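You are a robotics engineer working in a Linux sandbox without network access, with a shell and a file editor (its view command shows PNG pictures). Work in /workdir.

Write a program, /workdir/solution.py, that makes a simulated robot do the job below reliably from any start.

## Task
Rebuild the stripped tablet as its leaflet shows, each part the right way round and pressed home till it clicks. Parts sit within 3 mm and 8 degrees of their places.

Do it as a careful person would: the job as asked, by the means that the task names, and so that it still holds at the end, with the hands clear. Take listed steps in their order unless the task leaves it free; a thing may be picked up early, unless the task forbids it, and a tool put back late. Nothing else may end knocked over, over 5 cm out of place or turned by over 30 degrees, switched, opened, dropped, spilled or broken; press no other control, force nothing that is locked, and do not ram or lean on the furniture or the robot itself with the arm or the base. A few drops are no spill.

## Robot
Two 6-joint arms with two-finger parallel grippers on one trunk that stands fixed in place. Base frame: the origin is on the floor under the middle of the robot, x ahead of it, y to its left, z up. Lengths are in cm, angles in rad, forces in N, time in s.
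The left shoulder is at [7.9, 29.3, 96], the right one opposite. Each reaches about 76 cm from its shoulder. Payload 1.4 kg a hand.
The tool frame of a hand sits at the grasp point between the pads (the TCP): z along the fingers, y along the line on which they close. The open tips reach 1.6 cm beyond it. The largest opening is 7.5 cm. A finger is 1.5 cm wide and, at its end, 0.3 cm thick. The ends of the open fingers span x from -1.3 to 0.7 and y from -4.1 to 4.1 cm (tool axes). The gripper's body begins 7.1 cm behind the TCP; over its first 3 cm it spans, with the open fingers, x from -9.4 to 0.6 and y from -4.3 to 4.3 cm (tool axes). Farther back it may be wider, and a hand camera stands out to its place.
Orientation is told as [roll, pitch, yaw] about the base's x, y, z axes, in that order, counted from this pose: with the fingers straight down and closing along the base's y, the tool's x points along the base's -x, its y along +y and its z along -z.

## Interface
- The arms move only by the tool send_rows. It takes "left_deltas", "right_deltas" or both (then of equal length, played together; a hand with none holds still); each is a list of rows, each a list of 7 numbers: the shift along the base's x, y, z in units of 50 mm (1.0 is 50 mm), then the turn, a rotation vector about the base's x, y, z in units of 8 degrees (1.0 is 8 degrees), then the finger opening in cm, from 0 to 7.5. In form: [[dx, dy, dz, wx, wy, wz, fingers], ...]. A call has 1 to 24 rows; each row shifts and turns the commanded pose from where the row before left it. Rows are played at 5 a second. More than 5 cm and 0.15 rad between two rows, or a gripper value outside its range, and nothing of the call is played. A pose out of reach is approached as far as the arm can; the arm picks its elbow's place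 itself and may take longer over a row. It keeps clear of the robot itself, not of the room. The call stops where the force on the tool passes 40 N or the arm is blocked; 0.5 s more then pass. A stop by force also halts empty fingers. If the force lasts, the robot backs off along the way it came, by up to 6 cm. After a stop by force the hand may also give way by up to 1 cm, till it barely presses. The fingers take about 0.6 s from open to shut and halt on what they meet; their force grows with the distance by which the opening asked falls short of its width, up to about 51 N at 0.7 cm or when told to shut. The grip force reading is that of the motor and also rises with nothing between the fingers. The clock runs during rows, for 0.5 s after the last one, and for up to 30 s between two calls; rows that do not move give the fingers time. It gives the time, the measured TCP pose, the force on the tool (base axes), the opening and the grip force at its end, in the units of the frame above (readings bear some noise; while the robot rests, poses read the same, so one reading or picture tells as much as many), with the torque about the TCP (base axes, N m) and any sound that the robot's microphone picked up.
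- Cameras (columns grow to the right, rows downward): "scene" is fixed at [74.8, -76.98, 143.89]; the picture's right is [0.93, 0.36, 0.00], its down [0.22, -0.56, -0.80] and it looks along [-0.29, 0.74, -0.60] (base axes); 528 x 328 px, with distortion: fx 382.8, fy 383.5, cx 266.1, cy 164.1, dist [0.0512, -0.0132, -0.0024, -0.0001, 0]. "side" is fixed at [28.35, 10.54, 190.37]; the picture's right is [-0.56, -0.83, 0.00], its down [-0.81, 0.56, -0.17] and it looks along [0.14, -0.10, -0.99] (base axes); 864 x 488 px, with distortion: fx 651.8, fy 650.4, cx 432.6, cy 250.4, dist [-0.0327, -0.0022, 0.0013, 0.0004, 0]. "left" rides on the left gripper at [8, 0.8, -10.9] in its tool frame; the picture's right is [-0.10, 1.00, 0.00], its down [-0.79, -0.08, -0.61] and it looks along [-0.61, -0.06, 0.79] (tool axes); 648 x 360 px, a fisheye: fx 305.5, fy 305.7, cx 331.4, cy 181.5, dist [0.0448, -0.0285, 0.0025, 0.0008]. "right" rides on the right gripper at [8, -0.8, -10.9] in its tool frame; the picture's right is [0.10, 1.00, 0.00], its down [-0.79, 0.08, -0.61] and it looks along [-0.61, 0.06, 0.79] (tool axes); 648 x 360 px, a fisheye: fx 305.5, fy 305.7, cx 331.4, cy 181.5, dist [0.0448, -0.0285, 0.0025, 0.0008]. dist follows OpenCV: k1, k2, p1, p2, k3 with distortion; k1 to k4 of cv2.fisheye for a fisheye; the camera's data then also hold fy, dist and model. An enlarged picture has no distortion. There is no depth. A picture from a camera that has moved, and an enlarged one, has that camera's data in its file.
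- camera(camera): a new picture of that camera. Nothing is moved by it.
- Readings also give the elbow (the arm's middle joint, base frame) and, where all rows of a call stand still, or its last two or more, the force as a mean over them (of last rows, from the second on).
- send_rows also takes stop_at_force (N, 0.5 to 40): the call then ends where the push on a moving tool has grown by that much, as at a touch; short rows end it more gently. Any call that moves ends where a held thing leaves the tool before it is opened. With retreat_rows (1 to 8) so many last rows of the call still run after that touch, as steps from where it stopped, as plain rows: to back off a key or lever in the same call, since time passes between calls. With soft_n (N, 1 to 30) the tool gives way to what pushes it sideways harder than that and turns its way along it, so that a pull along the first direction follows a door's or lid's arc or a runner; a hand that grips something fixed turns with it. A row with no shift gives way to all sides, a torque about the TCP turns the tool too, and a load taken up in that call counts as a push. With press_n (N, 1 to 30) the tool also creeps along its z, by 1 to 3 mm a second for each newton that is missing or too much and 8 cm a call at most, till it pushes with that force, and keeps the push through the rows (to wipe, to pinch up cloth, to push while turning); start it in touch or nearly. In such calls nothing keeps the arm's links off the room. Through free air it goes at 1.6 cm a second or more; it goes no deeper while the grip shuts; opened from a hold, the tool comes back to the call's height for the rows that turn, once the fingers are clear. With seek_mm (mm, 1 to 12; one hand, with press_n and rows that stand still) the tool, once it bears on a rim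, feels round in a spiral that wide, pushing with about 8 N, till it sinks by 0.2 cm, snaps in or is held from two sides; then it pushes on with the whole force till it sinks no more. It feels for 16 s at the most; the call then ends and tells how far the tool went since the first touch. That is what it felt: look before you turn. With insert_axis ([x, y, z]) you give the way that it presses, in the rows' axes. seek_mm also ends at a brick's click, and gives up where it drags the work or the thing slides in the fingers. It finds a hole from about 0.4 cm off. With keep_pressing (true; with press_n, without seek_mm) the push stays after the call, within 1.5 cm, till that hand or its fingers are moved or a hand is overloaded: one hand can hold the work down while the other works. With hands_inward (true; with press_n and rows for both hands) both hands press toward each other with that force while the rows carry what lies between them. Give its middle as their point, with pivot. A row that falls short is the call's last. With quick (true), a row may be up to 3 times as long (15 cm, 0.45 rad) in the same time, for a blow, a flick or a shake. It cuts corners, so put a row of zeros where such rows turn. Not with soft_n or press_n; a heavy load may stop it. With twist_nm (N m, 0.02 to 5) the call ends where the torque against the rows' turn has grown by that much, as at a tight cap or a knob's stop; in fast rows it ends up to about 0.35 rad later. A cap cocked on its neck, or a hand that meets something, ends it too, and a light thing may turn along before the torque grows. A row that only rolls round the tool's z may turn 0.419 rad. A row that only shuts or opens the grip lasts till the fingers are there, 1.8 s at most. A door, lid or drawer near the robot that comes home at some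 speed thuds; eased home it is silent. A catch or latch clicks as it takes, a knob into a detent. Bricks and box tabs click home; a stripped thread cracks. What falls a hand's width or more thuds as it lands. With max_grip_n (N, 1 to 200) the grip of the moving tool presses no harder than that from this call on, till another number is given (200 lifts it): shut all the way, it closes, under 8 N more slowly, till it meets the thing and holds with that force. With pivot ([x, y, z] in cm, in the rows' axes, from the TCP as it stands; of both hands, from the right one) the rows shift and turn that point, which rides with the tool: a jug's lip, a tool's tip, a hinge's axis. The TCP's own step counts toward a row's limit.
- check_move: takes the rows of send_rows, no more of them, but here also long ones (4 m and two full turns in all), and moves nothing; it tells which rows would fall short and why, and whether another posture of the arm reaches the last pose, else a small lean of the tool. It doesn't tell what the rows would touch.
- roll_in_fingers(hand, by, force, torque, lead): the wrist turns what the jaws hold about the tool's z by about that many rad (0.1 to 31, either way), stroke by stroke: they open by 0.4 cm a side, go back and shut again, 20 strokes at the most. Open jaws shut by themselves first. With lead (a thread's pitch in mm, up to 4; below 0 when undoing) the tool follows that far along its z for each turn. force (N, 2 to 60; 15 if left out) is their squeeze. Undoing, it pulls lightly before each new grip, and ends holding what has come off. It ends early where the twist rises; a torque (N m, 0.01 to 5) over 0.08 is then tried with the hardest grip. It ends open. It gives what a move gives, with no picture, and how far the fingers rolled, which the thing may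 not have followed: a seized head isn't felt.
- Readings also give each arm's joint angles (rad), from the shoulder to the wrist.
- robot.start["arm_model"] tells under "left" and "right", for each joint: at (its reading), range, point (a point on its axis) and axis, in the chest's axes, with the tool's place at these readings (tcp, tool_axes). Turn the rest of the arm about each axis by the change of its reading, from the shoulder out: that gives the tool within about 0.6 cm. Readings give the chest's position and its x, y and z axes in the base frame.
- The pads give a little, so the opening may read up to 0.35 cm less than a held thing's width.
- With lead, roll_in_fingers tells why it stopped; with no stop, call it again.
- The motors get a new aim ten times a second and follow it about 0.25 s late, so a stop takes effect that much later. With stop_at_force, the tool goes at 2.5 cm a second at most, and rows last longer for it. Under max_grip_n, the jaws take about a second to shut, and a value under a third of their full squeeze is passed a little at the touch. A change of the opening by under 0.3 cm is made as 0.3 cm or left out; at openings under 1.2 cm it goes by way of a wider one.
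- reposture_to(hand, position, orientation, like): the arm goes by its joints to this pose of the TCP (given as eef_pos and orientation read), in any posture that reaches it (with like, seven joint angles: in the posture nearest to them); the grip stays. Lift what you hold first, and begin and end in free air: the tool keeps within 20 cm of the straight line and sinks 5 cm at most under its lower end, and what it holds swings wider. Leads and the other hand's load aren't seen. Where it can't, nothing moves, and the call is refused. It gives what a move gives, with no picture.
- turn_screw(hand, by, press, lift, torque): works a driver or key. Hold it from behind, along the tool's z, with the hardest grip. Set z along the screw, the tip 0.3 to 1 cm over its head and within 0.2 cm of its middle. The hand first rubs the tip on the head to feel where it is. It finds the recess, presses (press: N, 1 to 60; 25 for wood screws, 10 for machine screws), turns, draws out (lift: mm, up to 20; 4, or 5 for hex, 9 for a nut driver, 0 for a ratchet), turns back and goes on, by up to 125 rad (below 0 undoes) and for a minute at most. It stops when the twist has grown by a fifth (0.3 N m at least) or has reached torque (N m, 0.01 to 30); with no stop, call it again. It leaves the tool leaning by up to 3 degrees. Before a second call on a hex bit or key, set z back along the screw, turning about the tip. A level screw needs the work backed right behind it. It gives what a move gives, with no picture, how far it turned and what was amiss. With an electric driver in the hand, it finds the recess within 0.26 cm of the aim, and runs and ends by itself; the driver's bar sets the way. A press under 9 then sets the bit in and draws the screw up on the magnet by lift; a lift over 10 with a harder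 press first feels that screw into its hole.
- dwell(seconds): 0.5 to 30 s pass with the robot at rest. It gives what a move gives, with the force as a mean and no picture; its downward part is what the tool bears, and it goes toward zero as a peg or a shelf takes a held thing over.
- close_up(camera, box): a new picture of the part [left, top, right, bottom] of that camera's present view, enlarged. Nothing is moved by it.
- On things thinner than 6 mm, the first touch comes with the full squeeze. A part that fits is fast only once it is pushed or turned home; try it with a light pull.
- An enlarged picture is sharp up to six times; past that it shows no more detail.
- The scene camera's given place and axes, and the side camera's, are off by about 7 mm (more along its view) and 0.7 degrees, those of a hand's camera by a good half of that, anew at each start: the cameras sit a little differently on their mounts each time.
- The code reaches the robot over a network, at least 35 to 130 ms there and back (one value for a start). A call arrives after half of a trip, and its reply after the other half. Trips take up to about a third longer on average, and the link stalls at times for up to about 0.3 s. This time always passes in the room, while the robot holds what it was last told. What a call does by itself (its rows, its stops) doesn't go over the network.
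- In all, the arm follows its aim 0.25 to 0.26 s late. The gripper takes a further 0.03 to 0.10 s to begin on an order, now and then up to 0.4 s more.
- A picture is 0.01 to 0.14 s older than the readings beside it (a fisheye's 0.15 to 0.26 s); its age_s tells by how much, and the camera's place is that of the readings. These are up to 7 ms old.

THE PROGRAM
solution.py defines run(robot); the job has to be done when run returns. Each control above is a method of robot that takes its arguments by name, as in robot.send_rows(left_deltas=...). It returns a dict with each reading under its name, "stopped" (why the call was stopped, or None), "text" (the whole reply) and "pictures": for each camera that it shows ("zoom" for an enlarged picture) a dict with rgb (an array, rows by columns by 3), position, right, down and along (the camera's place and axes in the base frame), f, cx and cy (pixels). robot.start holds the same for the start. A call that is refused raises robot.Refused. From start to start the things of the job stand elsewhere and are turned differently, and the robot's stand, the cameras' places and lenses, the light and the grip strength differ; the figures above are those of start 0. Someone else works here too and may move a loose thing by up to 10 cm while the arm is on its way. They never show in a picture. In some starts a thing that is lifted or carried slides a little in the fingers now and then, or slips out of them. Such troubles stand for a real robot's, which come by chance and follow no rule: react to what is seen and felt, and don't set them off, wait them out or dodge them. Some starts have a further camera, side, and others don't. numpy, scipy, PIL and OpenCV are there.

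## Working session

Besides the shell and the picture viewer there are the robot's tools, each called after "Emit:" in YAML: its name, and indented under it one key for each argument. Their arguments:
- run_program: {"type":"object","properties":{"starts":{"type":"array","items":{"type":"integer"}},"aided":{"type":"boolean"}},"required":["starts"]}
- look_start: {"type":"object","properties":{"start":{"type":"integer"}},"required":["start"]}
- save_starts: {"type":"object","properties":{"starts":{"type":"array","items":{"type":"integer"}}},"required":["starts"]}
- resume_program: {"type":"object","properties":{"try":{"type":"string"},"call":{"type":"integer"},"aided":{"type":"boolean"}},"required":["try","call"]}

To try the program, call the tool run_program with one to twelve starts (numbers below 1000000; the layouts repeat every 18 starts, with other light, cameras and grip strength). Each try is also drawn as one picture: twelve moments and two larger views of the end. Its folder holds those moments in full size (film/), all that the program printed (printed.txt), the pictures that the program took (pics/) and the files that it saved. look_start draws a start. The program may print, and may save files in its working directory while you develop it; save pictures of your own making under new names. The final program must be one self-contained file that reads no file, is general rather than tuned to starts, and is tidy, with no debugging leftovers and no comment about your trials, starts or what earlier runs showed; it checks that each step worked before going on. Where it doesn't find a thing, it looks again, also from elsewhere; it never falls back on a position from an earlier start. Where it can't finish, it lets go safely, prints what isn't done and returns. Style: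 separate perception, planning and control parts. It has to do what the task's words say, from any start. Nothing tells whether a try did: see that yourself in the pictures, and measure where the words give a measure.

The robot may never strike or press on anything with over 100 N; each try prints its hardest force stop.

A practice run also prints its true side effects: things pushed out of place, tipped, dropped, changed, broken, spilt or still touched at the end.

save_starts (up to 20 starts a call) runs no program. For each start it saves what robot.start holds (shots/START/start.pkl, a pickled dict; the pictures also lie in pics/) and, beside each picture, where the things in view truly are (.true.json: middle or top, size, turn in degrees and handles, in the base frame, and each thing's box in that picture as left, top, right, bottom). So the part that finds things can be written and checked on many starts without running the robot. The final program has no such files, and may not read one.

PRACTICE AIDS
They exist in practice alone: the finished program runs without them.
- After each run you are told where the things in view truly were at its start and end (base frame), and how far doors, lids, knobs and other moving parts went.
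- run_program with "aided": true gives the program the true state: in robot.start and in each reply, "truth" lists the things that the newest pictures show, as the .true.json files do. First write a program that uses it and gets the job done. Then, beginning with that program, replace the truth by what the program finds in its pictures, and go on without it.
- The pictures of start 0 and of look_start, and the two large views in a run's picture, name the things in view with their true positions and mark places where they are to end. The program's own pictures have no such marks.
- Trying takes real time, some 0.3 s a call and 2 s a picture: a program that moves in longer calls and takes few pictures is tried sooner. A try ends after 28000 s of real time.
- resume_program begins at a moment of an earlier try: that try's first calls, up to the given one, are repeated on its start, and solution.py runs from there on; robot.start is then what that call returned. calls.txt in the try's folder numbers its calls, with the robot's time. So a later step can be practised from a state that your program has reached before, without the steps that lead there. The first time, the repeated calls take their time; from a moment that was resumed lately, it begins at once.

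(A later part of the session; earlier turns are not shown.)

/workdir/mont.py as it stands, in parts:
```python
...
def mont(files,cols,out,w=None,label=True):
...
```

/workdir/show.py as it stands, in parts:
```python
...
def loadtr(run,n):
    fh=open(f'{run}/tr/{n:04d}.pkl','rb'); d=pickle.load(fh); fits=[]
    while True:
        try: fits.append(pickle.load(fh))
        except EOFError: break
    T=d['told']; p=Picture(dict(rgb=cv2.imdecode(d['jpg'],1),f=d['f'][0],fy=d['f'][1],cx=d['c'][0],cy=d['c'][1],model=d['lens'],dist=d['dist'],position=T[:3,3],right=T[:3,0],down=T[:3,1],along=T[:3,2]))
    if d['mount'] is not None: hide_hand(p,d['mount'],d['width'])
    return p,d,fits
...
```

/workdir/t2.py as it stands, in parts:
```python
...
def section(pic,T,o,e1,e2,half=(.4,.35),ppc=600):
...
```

```bash
cd /workdir && grep -v "^slip" runs/010_start10/printed.txt | head -190 | awk '{ if ($0 ~ /^   #/) {printf "%s", $0; next} print}' | cut -c1-230
```

```text
left mount [ 0.312 -0.008 -0.503]
   #1 sight 0.78 1662right mount [-0.095 -0.035  0.153]
   #2 sight 0.76 1543===== main board right 2 20 (0, 0)
   #3 sight 0.75 633   #3 measure main board 0.82 776part [-0.033  0.01   0.001 -0.     0.    -0.002]
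hand err [-0.343  0.198 -2.708 -0.043  0.045  0.025]
   #4 sight 0.71 339   #4 measure main board 0.10 93part [-0.165  0.277 -0.     0.     0.    -0.109]
hand err [ 0.282  0.364  0.178 -0.047  0.008 -0.102]
settle True [-0.058  0.054  0.019 -0.004 -0.001 -0.002]
   #5 sight 0.73 410   #5 measure main board 0.14 133part [-0.316  0.112 -0.    -0.    -0.    -0.034]
hand err [ 0.204  0.201 -0.006 -0.015 -0.003 -0.035]
settle True [ 0.03  -0.009 -0.001  0.002  0.003  0.001]
closed w 1.14 F [-2.5 -1.5 11.1] lag [-0.     0.012 -0.001 -0.003 -0.002 -0.001] [] None
   #6 sight 0.68 353   #6 measure main board 0.09 68part [ 0.194  0.043 -0.001  0.    -0.     0.09 ]
in hand [ 0.461 -0.889 -0.976 -0.032 -0.016  0.089]
   #7 sight 0.69 813   #7 measure main board 0.05 35off [ 32.685 -25.096 -11.973   1.468  -1.244  -0.075] [ 0.654 -0.365  2.313 -0.004 -0.007  0.001]
   #8 sight 0.72 744   #8 measure main board 0.12 96off [ 16.16  -10.169 -14.816  -1.546   1.295   0.692] [ 0.07   0.167  2.166  0.021  0.022 -0.006]
settle False
   #9 sight 0.72 746   #9 measure main board 0.11 82off [ 15.104 -10.196 -14.783  -0.823   0.234   0.298] [ 0.013  0.195  2.177  0.008  0.014 -0.003]
settle False
   #10 sight 0.72 742   #10 measure main board 0.10 80off [ 14.131 -10.218 -14.772  -0.677  -0.031   0.152] [-0.012  0.2    2.188  0.004  0.012 -0.001]
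settle False
   #11 sight 0.71 736   #11 measure main board 0.10 79off [ 13.788 -10.34  -14.717  -0.569   0.047   0.14 ] [-0.022  0.191  2.18   0.005  0.011 -0.001]
settle False
touch w 0.18 F [-2.1 -3.1 11.3] lag [-0.001  0.082  0.014 -0.014 -0.    -0.001] [] None
   #12 sight 0.72 750   #12 measure main board 0.10 79   slip [ 0.01  -0.004  0.008  0.004 -0.002 -0.   ] at [-0.019  0.181  2.17   0.012  0.01  -0.002]
press 8 w 0.16 F [-2.8 -3.4 14.3] lag [-0.     0.107  0.037  0.015  0.006  0.001] [] None
   #13 sight 0.71 770   #13 measure main board 0.10 76   slip [-0.005  0.013  0.005 -0.003  0.001  0.   ] at [-0.033  0.184  2.168  0.003  0.01  -0.001]
press 14 w 0.16 F [-0.9 -2.  21.5] lag [-0.001  0.139  0.067  0.024  0.009  0.001] [] None
   #14 sight 0.71 781   #14 measure main board 0.11 81   slip [-0.014  0.027  0.006 -0.007  0.004  0.   ] at [-0.043  0.187  2.162 -0.004  0.012 -0.002]
press 20 w 0.16 F [-0.4 -1.7 26.6] lag [-0.002  0.176  0.082  0.041  0.012  0.   ] [] None
   #15 sight 0.73 801   #15 measure main board 0.10 77   slip [-0.012  0.031  0.008 -0.007  0.005  0.   ] at [-0.045  0.186  2.151 -0.006  0.012 -0.002]
press 28 w 0.16 F [-0.6  0.2  3.7] lag [0. 0. 0. 0. 0. 0.] [] stopped in row 3 (right hand): the arm was blocked; the commanded pose is now the measured one
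   #16 sight 0.71 791   #16 measure main board 0.10 74   slip [-0.009  0.037  0.007 -0.005  0.002 -0.   ] at [-0.032  0.179  2.188  0.002  0.012 -0.002]
open w 4.60 F [-0.5  0.4  1.1] lag [-0.001  0.015  0.009 -0.009 -0.001 -0.001] [] None
   #17 sight 0.74 1271   #17 measure main board 0.09 79FINAL [ 0.188 -0.032 -0.003 -0.006 -0.008  0.033]
===== socket board right 1 0 (0, 0)
   #18 sight 0.66 543   #18 measure socket board 0.86 172part [-0.011  0.053  0.     0.     0.    -0.   ]
hand err [ 1.307  0.085 -0.636 -0.038  0.042 -0.006]
   #19 sight 0.66 476   #19 measure socket board 0.84 167part [-0.001  0.006  0.    -0.    -0.    -0.002]
hand err [ 1.425  0.118  0.555 -0.023  0.059  0.015]
settle False [ 0.387 -0.208  0.605 -0.015  0.006  0.005]
   #20 sight 0.60 381   #20 measure socket board 0.68 135part [-0.008  0.009  0.    -0.     0.     0.003]
hand err [ 0.355 -0.148  0.647 -0.011  0.005  0.004]
settle False [ 0.413 -0.061  0.691 -0.006 -0.003 -0.002]
closed w 4.33 F [-1.   1.6  6.2] lag [ 0.004 -0.006  0.005 -0.007  0.005  0.   ] [] None
   #21 sight 0.60 410   #21 measure socket board 0.53 87part [-0.008 -0.02  -0.    -0.001 -0.    -0.006]
in hand [-0.44   0.378  0.712 -0.003 -0.003 -0.009]
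   #22 sight 0.80 508   #22 measure socket board 0.53 92off [42.882 20.547  0.818  0.786 -1.472  1.781] [ 0.778 -1.305  0.819 -0.024 -0.006 -0.032]
   #23 sight 0.82 559   #23 measure socket board 0.55 95off [40.452 21.551 -3.327  0.894 -1.399 -0.471] [ 0.782 -1.255  0.814 -0.032 -0.017  0.007]
settle False
   #24 sight 0.82 543   #24 measure socket board 0.56 98off [39.831 21.884 -3.012  1.095 -2.024 -0.357] [ 0.778 -1.239  0.811 -0.049 -0.022  0.005]
settle False
   #25 sight 0.82 538   #25 measure socket board 0.57 100off [39.891 22.084 -3.044  1.251 -2.081 -0.199] [ 0.779 -1.241  0.816 -0.051 -0.027  0.003]
settle False
   #26 sight 0.82 542   #26 measure socket board 0.56 98off [39.991 22.354 -3.061  1.363 -2.159 -0.054] [ 0.784 -1.24   0.821 -0.053 -0.029  0.   ]
settle False
touch w 4.33 F [ 1.5 -0.1 14.5] lag [ 0.001  0.083 -0.01  -0.009  0.018  0.004] [] None
   #27 sight 0.82 549   #27 measure socket board 0.57 101   slip [ 0.005 -0.003  0.003 -0.002 -0.014 -0.009] at [ 0.788 -1.251  0.846 -0.054 -0.038 -0.009]
press 8 w 4.33 F [ 2.2  1.2 20.3] lag [ 0.003  0.1    0.021 -0.016  0.035  0.001] [] None
   #28 sight 0.81 546   #28 measure socket board 0.61 106   slip [ 0.005 -0.006  0.005 -0.001 -0.016 -0.009] at [ 0.794 -1.229  0.853 -0.06  -0.035 -0.013]
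press 14 w 4.33 F [ 2.7  2.5 24.9] lag [ 0.002  0.132  0.029 -0.027  0.053 -0.001] [] None
   #29 sight 0.81 550   #29 measure socket board 0.57 101   slip [ 0.006 -0.007  0.006 -0.    -0.018 -0.009] at [ 0.793 -1.227  0.851 -0.061 -0.037 -0.015]
press 20 w 4.33 F [ 2.6  1.  29.8] lag [ 0.002  0.153  0.046 -0.041  0.072 -0.001] [] None
   #30 sight 0.81 552   #30 measure socket board 0.58 102   slip [ 0.006 -0.008  0.005  0.    -0.018 -0.009] at [ 0.789 -1.222  0.841 -0.063 -0.039 -0.016]
press 28 w 4.33 F [2.1 0.1 5.9] lag [0. 0. 0. 0. 0. 0.] [] stopped in row 4 (right hand): the arm was blocked (hand on something outside); the commanded pose is now the measured one
   #31 sight 0.82 553   #31 measure socket board 0.68 118   slip [-0.    -0.05  -0.     0.025 -0.014  0.029] at [ 0.792 -1.274  0.875 -0.037 -0.028  0.024]
open w 5.03 F [ 1.2 -0.2  2.1] lag [ 0.     0.003 -0.006 -0.004  0.01  -0.001] [] None
   #32 sight 0.70 636   #32 measure socket board 0.31 72FINAL [ 0.012 -0.074  0.006 -0.006  0.002  0.002]
===== speaker left 1 0 (0, 0)
   #33 sight 0.94 914   #33 measure speaker 1.00 336part [ 0.009  0.015 -0.    -0.    -0.    -0.001]
hand err [ 0.486 -0.56  -2.648  0.002  0.04  -0.015]
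   #34 sight 0.93 737   #34 measure speaker 0.95 319part [ 0.002 -0.001 -0.    -0.     0.    -0.   ]
hand err [ 0.514 -0.093  0.074 -0.006  0.027 -0.001]
settle True [ 0.016 -0.079 -0.005  0.003  0.003  0.001]
   #35 sight 0.97 768   #35 measure speaker 0.94 316part [-0.001 -0.    -0.    -0.     0.     0.001]
hand err [-0.094 -0.003  0.035  0.006 -0.004 -0.001]
settle True [ 0.019  0.007 -0.016  0.006  0.001 -0.005]
closed w 1.93 F [-1.   0.4  0.3] lag [-0.001 -0.004 -0.001 -0.005 -0.001 -0.004] [] None
   #36 sight 0.96 766   #36 measure speaker 0.94 250part [-0.024  0.014 -0.001 -0.003 -0.001 -0.005]
in hand [ 0.019  0.053 -0.024 -0.002  0.003 -0.011]
   #37 sight 0.77 918   #37 measure speaker 0.97 249off [ 50.906 -15.107 -13.486  -0.09   -1.575   0.02 ] [ 0.018 -0.324  2.554 -0.02  -0.008 -0.   ]
   #38 sight 0.79 842   #38 measure speaker 0.99 254off [ 4.918  3.23  -5.012  0.573  0.163 -0.195] [ 0.358  0.432  1.014  0.015 -0.021  0.004]
settle False
   #39 sight 0.82 702   #39 measure speaker 0.93 249off [ 2.709  0.445  1.422  0.196 -0.54   0.3  ] [ 0.042 -0.006  0.23  -0.006 -0.01  -0.006]
settle True
   #40 sight 0.82 720   #40 measure speaker 0.95 252off [ 4.324 -2.442  0.027 -0.14  -0.313 -0.219] [-0.019  0.034  0.4    0.001  0.     0.005]
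settle False
   #41 sight 0.81 731   #41 measure speaker 0.93 248off [ 1.522  4.332 -0.114  0.194 -0.158  0.019] [ 0.264  0.162  0.42   0.005 -0.01  -0.   ]
settle True
touch w 1.93 F [-1.1  1.   6.8] lag [ 0.     0.038  0.007 -0.016  0.003 -0.004] [] None
   #42 sight 0.81 688   #42 measure speaker 0.99 263   slip [ 0.003  0.001 -0.002  0.001 -0.003 -0.   ] at [-0.013 -0.009  0.142 -0.006 -0.002  0.006]
press 8 w 1.93 F [-1.6  1.3  8.9] lag [-0.     0.04   0.016 -0.041  0.012 -0.001] [] None
   #43 sight 0.81 686   #43 measure speaker 0.98 261   slip [ 0.002  0.002 -0.003  0.001 -0.002  0.   ] at [-0.007 -0.006  0.138 -0.007  0.001  0.006]
press 14 w 1.93 F [-0.6  1.5 14.5] lag [-0.     0.061  0.025 -0.07   0.021 -0.001] [] None
   #44 sight 0.82 688   #44 measure speaker 0.99 263   slip [ 0.002  0.001 -0.001  0.001 -0.001  0.001] at [-0.005 -0.016  0.135 -0.008  0.001  0.007]
press 20 w 1.93 F [ 1.1  0.6 20.8] lag [ 0.001  0.08   0.036 -0.1    0.032 -0.002] [] None
   #45 sight 0.82 688   #45 measure speaker 0.95 250   slip [ 0.001  0.005 -0.001 -0.011 -0.001  0.001] at [ 0.002 -0.006  0.106 -0.02   0.001  0.008]
press 28 w 1.93 F [-0.7  1.5 28.7] lag [ 0.001  0.097  0.054 -0.138  0.044 -0.001] ['heard: snap'] None
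   #46 sight 0.82 654   #46 measure speaker 0.90 237   slip [ 0.007  0.1    0.041  0.022 -0.007  0.004] at [ 0.011  0.119 -0.093  0.01  -0.002  0.01 ]
open w 2.62 F [0.4 0.3 0.1] lag [ 0.    -0.004  0.002 -0.013  0.006 -0.004] [] None
```

```bash
cd /workdir && python show.py 010_start10 f 3 4 5 18 19 20 42 46 47
```

```text
(no output)
```

View /workdir/v/a.png

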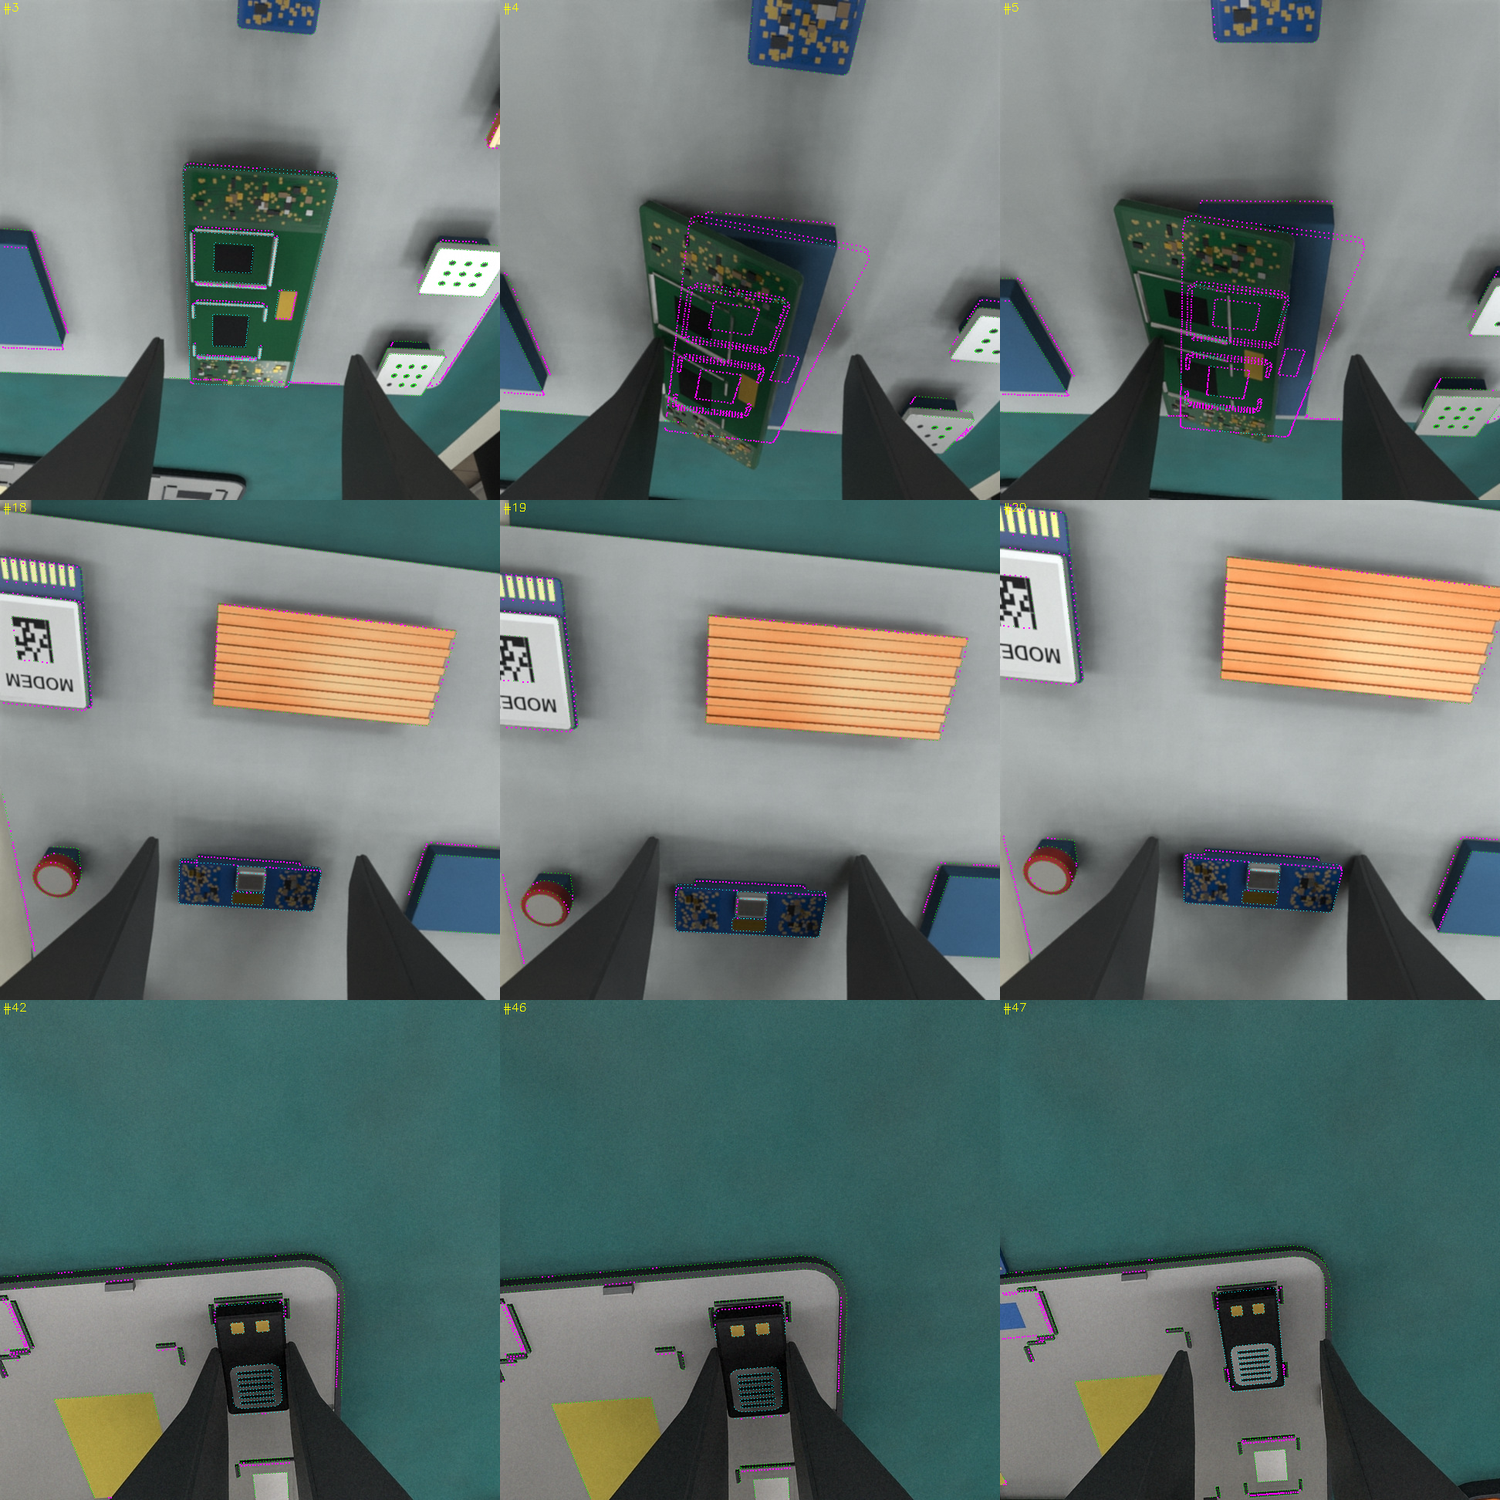

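```bash
cd /workdir && grep -A3 "#47 sight" runs/010_start10/printed.txt; cat > an6.py <<'E'
from show import *
from t2 import section
run='runs/010_start10'; ims=[]
for n in (42,45,46,47):
    p,d,fits=loadtr(run,n); T=[T for k,T in fits[0][1] if k=='shell'][0]
    ims.append(section(p,T,(-9.2,-6.6,0),(1,0,0),(0,-1,0),(1.5,.9),200))
for n in (42,47):
    p,d,fits=loadtr(run,n); T=[T for k,T in fits[0][1] if k=='shell'][0]; print(inv(T)[:3,3])
    ims.append(section(p,T,(-9.2,-3.4,.7),(1,0,0),(0,-1,0),(1.5,.9),200))
mont(ims,3,'v/a.png')
E
python an6.py
```

```text
   #47 sight 0.80 815
   #47 measure speaker 0.96 320
FINAL [-0.005  0.049  0.001  0.001  0.     0.011]
===== speaker left 1 10 (0.2, 0)
[ -9.78543258 -13.53736984  13.30728817]
[ -9.98560394 -13.59050872  15.66183993]
```

View /workdir/v/a.png

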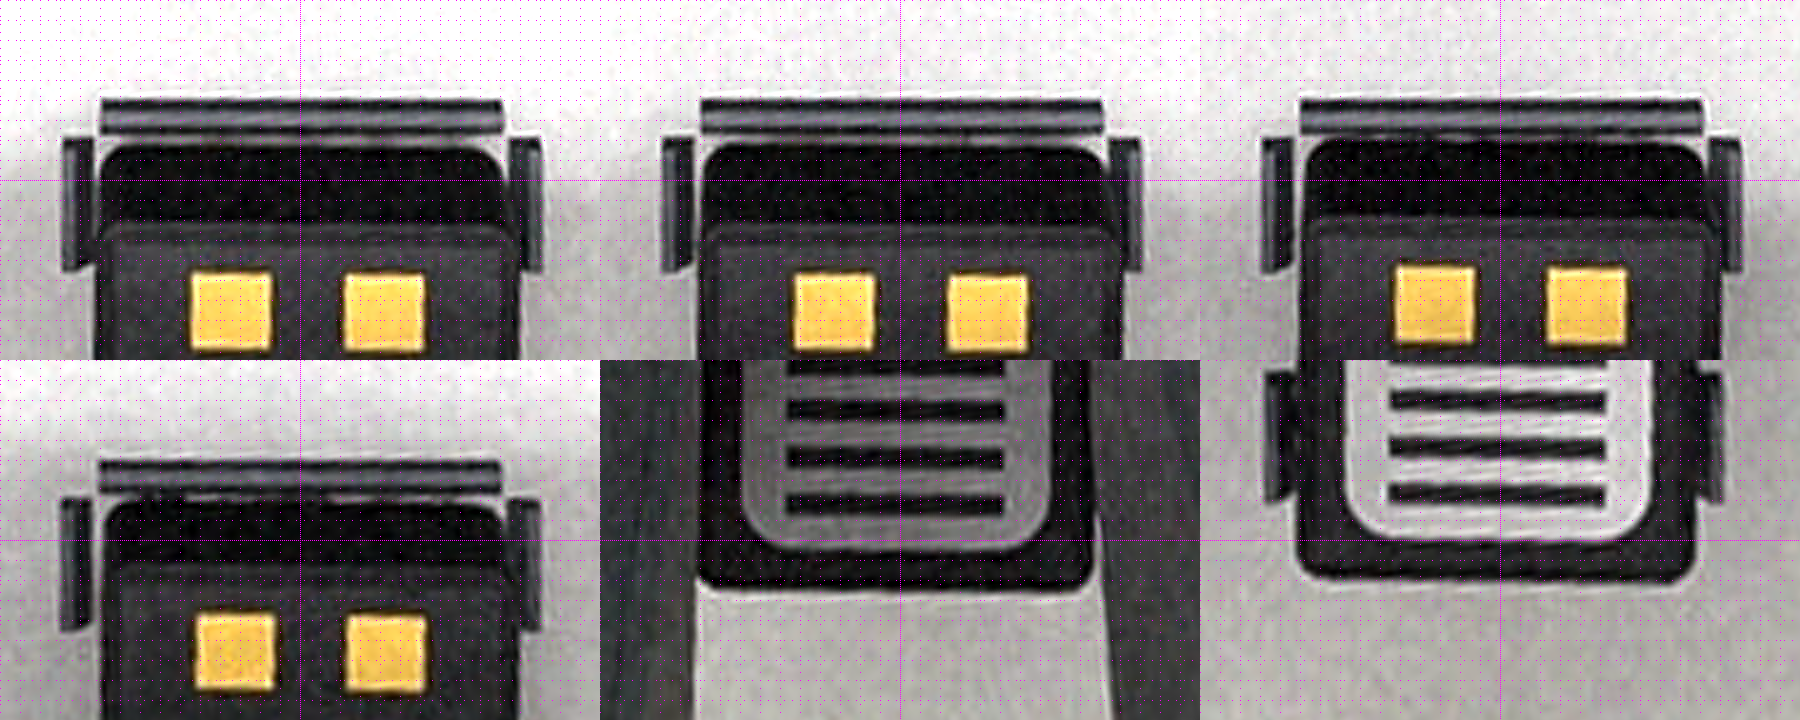

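```bash
cd /workdir; ls; wc -l src/*.py; cat src/00_head.py src/10_catalogue.py
```

```text
__pycache__
alltrue.txt
an1.py
an2.py
an3.py
an4.py
an5.py
an6.py
build.py
cal1.py
cal2.py
core.py
dev.py
devlib.py
geo.py
layouts.pkl
mont.py
pics
runs
shots
show.py
solution.py
src
start0
t1.py
t2.py
t3.py
t4.py
t5.py
t6.py
t7.py
v
vt.py
xlib.py
   87 src/00_head.py
  231 src/10_catalogue.py
  360 src/20_vision.py
   62 src/25_scene.py
   74 src/30_kinematics.py
  178 src/40_arm.py
  992 total
"""Rebuild the stripped tablet in the order of its leaflet.

Layout of this file
  geometry    rigid transforms
  catalogue   shape, print and seat of every part, and the order of the leaflet
  perception  pictures, search and edge fitting of the catalogue's models
  planning    arm kinematics, choice of hand and grip
  control     friction-aware arm motion, looking, picking, placing, pressing
  job         the leaflet's steps with their checks and retries

Lengths are in cm, angles in rad, forces in N.
"""
import itertools
from collections import namedtuple

import cv2
import numpy as np
from scipy.linalg import block_diag
from scipy.spatial.transform import Rotation


# ============================================================================
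# Geometry
# ============================================================================

def pose(xyz=(0, 0, 0), rot=None):
    """A 4x4 transform from a position and a rotation matrix."""
    T = np.eye(4)
    T[:3, 3] = xyz
    if rot is not None:
        T[:3, :3] = rot
    return T


def turn(rotvec):
    return cv2.Rodrigues(np.asarray(rotvec, float))[0]


def rotvec(R):
    return Rotation.from_matrix(R[:3, :3]).as_rotvec()


def flat(x, y, z=0.0, yaw=0.0):
    """The pose of a thing that lies level."""
    return pose((x, y, z), turn((0, 0, yaw)))


def inv(T):
    return pose(-T[:3, :3].T @ T[:3, 3], T[:3, :3].T)


def apply(T, points):
    return np.asarray(points, float) @ T[:3, :3].T + T[:3, 3]


def step(xi):
    """A small motion (shift, rotation vector) as a transform."""
    return pose(xi[:3], turn(xi[3:]))


def unstep(T):
    return np.r_[T[:3, 3], rotvec(T)]


def wrap(angle):
    return (angle + np.pi) % (2 * np.pi) - np.pi


def yaw_of(T):
    return np.arctan2(T[1, 0] - T[0, 1], T[0, 0] + T[1, 1])


def tilt_of(T):
    return np.arccos(np.clip(T[2, 2], -1, 1))


def levelled(T, z=None):
    return flat(T[0, 3], T[1, 3], T[2, 3] if z is None else z, yaw_of(T))


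def unit(v):
    return v / np.maximum(np.linalg.norm(v, axis=-1, keepdims=True), 1e-9)



def TRACE(*args):
    pass

# ============================================================================
# Catalogue
# ============================================================================
# A model is a pile of upright prisms in painting order; a print is a prism of
# no height. Its frame lies at the middle of its underside, turned as in the
# leaflet: x to the right, y towards the main board's end, z up.

Block = namedtuple("Block", "outline z0 z1 colour shiny")

BLACK, DARK, SILVER, WHITE = (35, 35, 37), (66, 66, 70), (190, 190, 190), (215, 212, 208)
GOLD, ORANGE, RED, YELLOW = (200, 170, 75), (195, 100, 35), (180, 50, 48), (195, 170, 55)
GREEN, BLUE, PURPLE = (55, 125, 72), (55, 92, 150), (118, 68, 145)
GREY, MAT, BENCH = (165, 165, 165), (52, 98, 94), (195, 190, 170)


def rounded(x, y, w, h, r=0.0):
    """Anticlockwise outline of a rectangle with rounded corners."""
    if r == 0:
        return np.array([(x + w / 2, y + h / 2), (x - w / 2, y + h / 2),
                         (x - w / 2, y - h / 2), (x + w / 2, y - h / 2)])
    rx, ry = min(r, w / 2), min(r, h / 2)
    count = 3 if r < 0.2 else 5 if r < 1.5 else 10
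    points = []
    for k, (sx, sy) in enumerate(((1, 1), (-1, 1), (-1, -1), (1, -1))):
        for a in np.linspace(k, k + 1, count) * np.pi / 2:
            points.append((x + sx * (w / 2 - rx) + rx * np.cos(a),
                           y + sy * (h / 2 - ry) + ry * np.sin(a)))
    points = np.array(points)
    return points[np.linalg.norm(points - np.roll(points, 1, 0), axis=1) > 1e-6]


def box(x, y, w, h, z0, z1, colour, r=0.0, shiny=False):
    return Block(rounded(x, y, w, h, r), z0, z1, colour, shiny)


def mark(x, y, w, h, z, colour, r=0.0):
    return box(x, y, w, h, z, z, colour, r)


def fence(x, y, w, h, z0, z1, thick, colour):
    """The guide walls round a seat; long sides have only their ends walled."""
    walls = []
    for side in (-1, 1):
        gap = side * (0.05 + thick / 2)
        for at, length in ([(0, w)] if w < 2.4 else [(w / 2 - 0.3, 0.6), (0.3 - w / 2, 0.6)]):
            walls.append(box(x + at, y + side * h / 2 + gap, length, thick, z0, z1, colour))
        for at, length in ([(0, h)] if h < 2.4 else [(h / 2 - 0.3, 0.6), (0.3 - h / 2, 0.6)]):
            walls.append(box(x + side * w / 2 + gap, y + at, thick, length, z0, z1, colour))
    return walls


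class Model:
    """Blocks, with points along their edges for fitting them to a picture."""

    def __init__(self, blocks):
        self.blocks = blocks
        rows = []
        for index, b in enumerate(blocks):
            for start, end in zip(b.outline, np.roll(b.outline, -1, 0)):
                length = np.linalg.norm(end - start)
                count = max(1, int(length / 0.1))
                at = start + np.outer((np.arange(count) + 0.5) / count, end - start)
                for lower, z in enumerate((b.z1, b.z0) if b.z1 > b.z0 else (b.z1,)):
                    rest = (z, *(end - start) / length, 0, index, lower)
                    rows.append(np.c_[at, np.tile(rest, (count, 1))])
        rows = np.vstack(rows)
        self.points, self.tangents = rows[:, :3], rows[:, 3:6]
        self.owner, self.lower = rows[:, 6].astype(int), rows[:, 7] > 0
        self.shiny = np.array([b.shiny for b in blocks])[self.owner]
        self.low, self.high = self.points.min(0), self.points.max(0)
        self.size = self.high - self.low
        self.radius = np.linalg.norm(self.points[:, :2], axis=1).max()


def main_board():
    top = 0.16
    return Model([box(0, 0, 9.2, 4.0, 0, top, (50, 103, 62), 0.2),
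                  mark(0, 0, 5.8, 3.8, top, (38, 92, 52)),
                  mark(-1.4, 0.55, 1.63, 1.22, top, BLACK), mark(1.8, 0.6, 1.05, 1.15, top, BLACK),
                  mark(0, -1.22, 1.3, 0.55, top, GOLD),
                  *fence(-1.4, 0.6, 2.6, 2.2, top, 0.28, 0.1, SILVER),
                  *fence(1.8, 0.6, 1.8, 2.2, top, 0.28, 0.1, SILVER)])


def socket_board():
    return Model([box(0, 0, 4.4, 1.6, 0, 0.16, BLUE, 0.1), mark(0, 0.43, 1.02, 0.47, 0.16, GOLD),
                  box(0, -0.44, 0.86, 0.68, 0.16, 0.55, SILVER, 0.05, True)])


def shield_can(w):
    holes = [mark(i * w * 0.228, j * 0.5, w * 0.092, 0.2, 0.3, (55, 55, 60), 1.0)
             for i in (-1, 0, 1) for j in (-1, 0, 1)]
    return Model([box(0, 0, w, 2.2, 0, 0.3, SILVER, 0.08, True), *holes])


def heat_sink():
    return Model([box(0, 0, 5.6, 2.2, 0, 0.25, (215, 125, 65))])


def ribbon():
    top = 0.4
    arrow = Block(np.array([(0, 4.3), (-0.42, 3.45), (0.42, 3.45)]), top, top, WHITE, False)
    return Model([box(0, -5.0, 1.4, 0.7, 0, top, BLACK), box(0, 5.0, 1.4, 0.7, 0, top, DARK, 0, True),
                  box(0, 0, 1.2, 9.3, top - 0.05, top, (180, 100, 32)), arrow])


def modem():
    pins = [mark(0.2 * k - 0.9, -1.25, 0.12, 0.38, 0.15, (215, 195, 120)) for k in range(10)]
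    return Model([box(0, 0, 2.2, 3.0, 0, 0.15, (50, 78, 130), 0.1), *pins,
                  box(0, 0.3, 2.1, 2.3, 0.15, 0.42, WHITE, 0.08),
                  mark(0.02, 0, 0.8, 0.88, 0.42, (85, 85, 85))])


def selfie_camera():
    return Model([box(0, 0, 1.1, 1.6, 0, 0.55, PURPLE, 0.1), mark(0, 0.2, 0.34, 0.34, 0.55, WHITE, 1.0),
                  mark(0, -0.58, 0.92, 0.36, 0.55, (175, 100, 65))])


def rear_camera():
    return Model([box(0, 0, 1.4, 1.9, 0, 0.7, BLACK, 0.1), mark(0, -0.72, 1.22, 0.36, 0.7, (185, 110, 68))])


def motor():
    return Model([box(0, 0, 1.3, 1.3, 0, 0.5, RED, 0.65), mark(0, 0, 1.0, 1.0, 0.5, SILVER, 0.5)])


def headphone_socket():
    return Model([box(0, 0, 1.6, 1.0, 0, 0.6, GREEN, 0.1), mark(0.48, 0, 0.42, 0.82, 0.6, (220, 200, 100))])


def antenna():
    top, copper = 0.55, (175, 135, 65)
    trace = [(-1.15, 0.03, 0.11, 0.6), (-0.86, 0.27, 0.68, 0.11), (-0.56, 0, 0.11, 0.64),
             (-0.29, -0.27, 0.64, 0.11), (-0.02, 0, 0.11, 0.64), (0.26, 0.27, 0.66, 0.11)]
    return Model([box(0, 0, 2.8, 1.0, 0, top, (205, 200, 190), 0.1), mark(0.98, 0, 0.52, 0.52, top, RED, 0.26),
                  *[mark(*t, top, copper) for t in trace]])


def speaker():
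    top = 0.7
    slots = [mark(0, 0.16 + 0.232 * k, 1.1, 0.11, top, BLACK) for k in range(6)]
    return Model([box(0, 0, 2.0, 3.6, 0, top, (45, 45, 45), 0.15), mark(0, 0.72, 1.56, 1.66, top, SILVER, 0.3),
                  *slots, mark(-0.36, -1.42, 0.37, 0.36, top, GOLD), mark(0.36, -1.42, 0.37, 0.36, top, GOLD)])


def battery():
    top = 0.7
    return Model([box(0, 0, 5.6, 8.4, 0, top, (185, 183, 182), 0.15, True),
                  mark(0, 3.94, 5.42, 0.33, top, YELLOW), mark(0, -3.94, 5.42, 0.33, top, YELLOW),
                  mark(0, 3.95, 1.6, 0.5, top, RED), mark(1.52, 2.62, 1.31, 1.31, top, (115, 113, 112))])


def cover():
    top = 1.2
    feet = [mark(sx * 10.8, sy * 6.8, 2.0, 2.0, top + 0.05, ORANGE, 0.7)
            for sx, sy in ((-1, -1), (1, -1), (1, 1))]
    slots = [mark(sx * 9.2, -5.0 + 0.3 * (k - 2.5) + 0.45, 1.4, 0.12, top, BLACK) for sx in (-1, 1) for k in range(6)]
    return Model([box(0, 0, 24, 16, 0, top, DARK, 1.2), *feet, *slots,
                  mark(-11.2, 7.2, 1.2, 1.2, top + 0.05, ORANGE, 0.4),
                  mark(-9.2, 5.6, 1.68, 1.68, top, SILVER, 0.84), mark(-9.2, 5.6, 1.3, 1.3, top, BLACK, 0.65),
                  box(0, 0, 2.5, 6.4, top + 0.1, top + 2.6, ORANGE, 0.2)])


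MODELS = {
    "main board": main_board(), "socket board": socket_board(),
    "large can": shield_can(2.6), "small can": shield_can(1.8),
    "heat sink": heat_sink(), "ribbon": ribbon(), "modem": modem(),
    "selfie camera": selfie_camera(), "rear camera": rear_camera(),
    "motor": motor(), "headphone socket": headphone_socket(),
    "antenna": antenna(), "speaker": speaker(), "battery": battery(), "cover": cover(),
}

# The leaflet's steps in order: the kind of part, the middle of its underside
# in the shell (whose frame lies on its floor), and the colour that marks it.
Seat = namedtuple("Seat", "kind at colour")
SEATS = [
    Seat("main board", (0, 5.4, 0), GREEN), Seat("socket board", (0, -6.6, 0), BLUE),
    Seat("large can", (-1.4, 6.0, 0.16), None), Seat("small can", (1.8, 6.0, 0.16), None),
    Seat("heat sink", (0, 6.0, 0.46), None),
    Seat("ribbon", (0, -1.0, 0.16), None),
    Seat("modem", (-9.4, 1.4, 0), WHITE), Seat("selfie camera", (-6.4, 6.2, 0), PURPLE),
    Seat("rear camera", (-9.2, 5.6, 0), BLACK),
    Seat("motor", (8.4, -1.0, 0), RED), Seat("headphone socket", (10.6, 0.2, 0), GREEN),
    Seat("antenna", (7.4, 6.6, 0), (205, 190, 145)), Seat("antenna", (9.6, 3.6, 0), (205, 190, 145)),
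    Seat("speaker", (-9.2, -5.0, 0), BLACK), Seat("speaker", (9.2, -5.0, 0), BLACK),
    Seat("battery", (-4.0, -1.2, 0), YELLOW), Seat("battery", (4.0, -1.2, 0), YELLOW),
    Seat("cover", (0, 0, 0.1), None),
]

MAT_TOP = 74.2          # height of the work mat
SHELL_FLOOR = 0.35      # the shell's floor above the mat
WALL_TOP = 0.13         # guide walls above that floor
TRAY_FLOOR = 0.4        # a tray's floor above the mat
PEDESTAL = 0.8          # a pedestal's top above the tray's floor


def shell():
    blocks = [box(0, 0, 24, 16, -SHELL_FLOOR, 0.1, DARK, 1.2), mark(0, 0, 23.64, 15.64, 0.1, GREY, 1.02)]
    for seat in SEATS:
        if seat.colour:
            (x, y, _), (w, h, _) = seat.at, MODELS[seat.kind].size
            blocks += [mark(x, y, 0.6 * w, 0.6 * h, 0, seat.colour), *fence(x, y, w, h, 0, WALL_TOP, 0.15, DARK)]
    return Model(blocks)


def tray(rows):
    """A tray's model and its pedestals as (kind, x, y); parts lie 3 cm apart in centred rows."""
    sizes = [np.array([MODELS[kind].size[:2] for kind in row]) for row in rows]
    widths = [s[:, 0].sum() + 3 * (len(s) - 1) for s in sizes]
    depth = sum(s[:, 1].max() + 3 for s in sizes) - 3
    blocks, places = [box(0, 0, max(widths) + 1.6, depth + 1.6, -TRAY_FLOOR, 0, GREY, 0.5)], []
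    y = -depth / 2
    for row, size, width in zip(rows, sizes, widths):
        x, middle = -width / 2, y + size[:, 1].max() / 2
        for kind, (w, h) in zip(row, size):
            places.append((kind, x + w / 2, middle))
            blocks.append(box(x + w / 2, middle, max(w - 1, 0.8), max(h - 1, 0.8), 0, PEDESTAL, (58, 98, 138)))
            x += w + 3
        y += size[:, 1].max() + 3
    return Model(blocks), places


MODELS["shell"] = shell()
TRAYS = {}
MODELS["large tray"], TRAYS["large tray"] = tray([
    ["large can", "small can", "heat sink", "modem"], ["main board", "socket board", "motor"],
    ["battery", "battery", "ribbon"]])
MODELS["small tray"], TRAYS["small tray"] = tray([
    ["rear camera", "selfie camera", "headphone socket", "antenna"], ["speaker", "speaker", "antenna"]])
```

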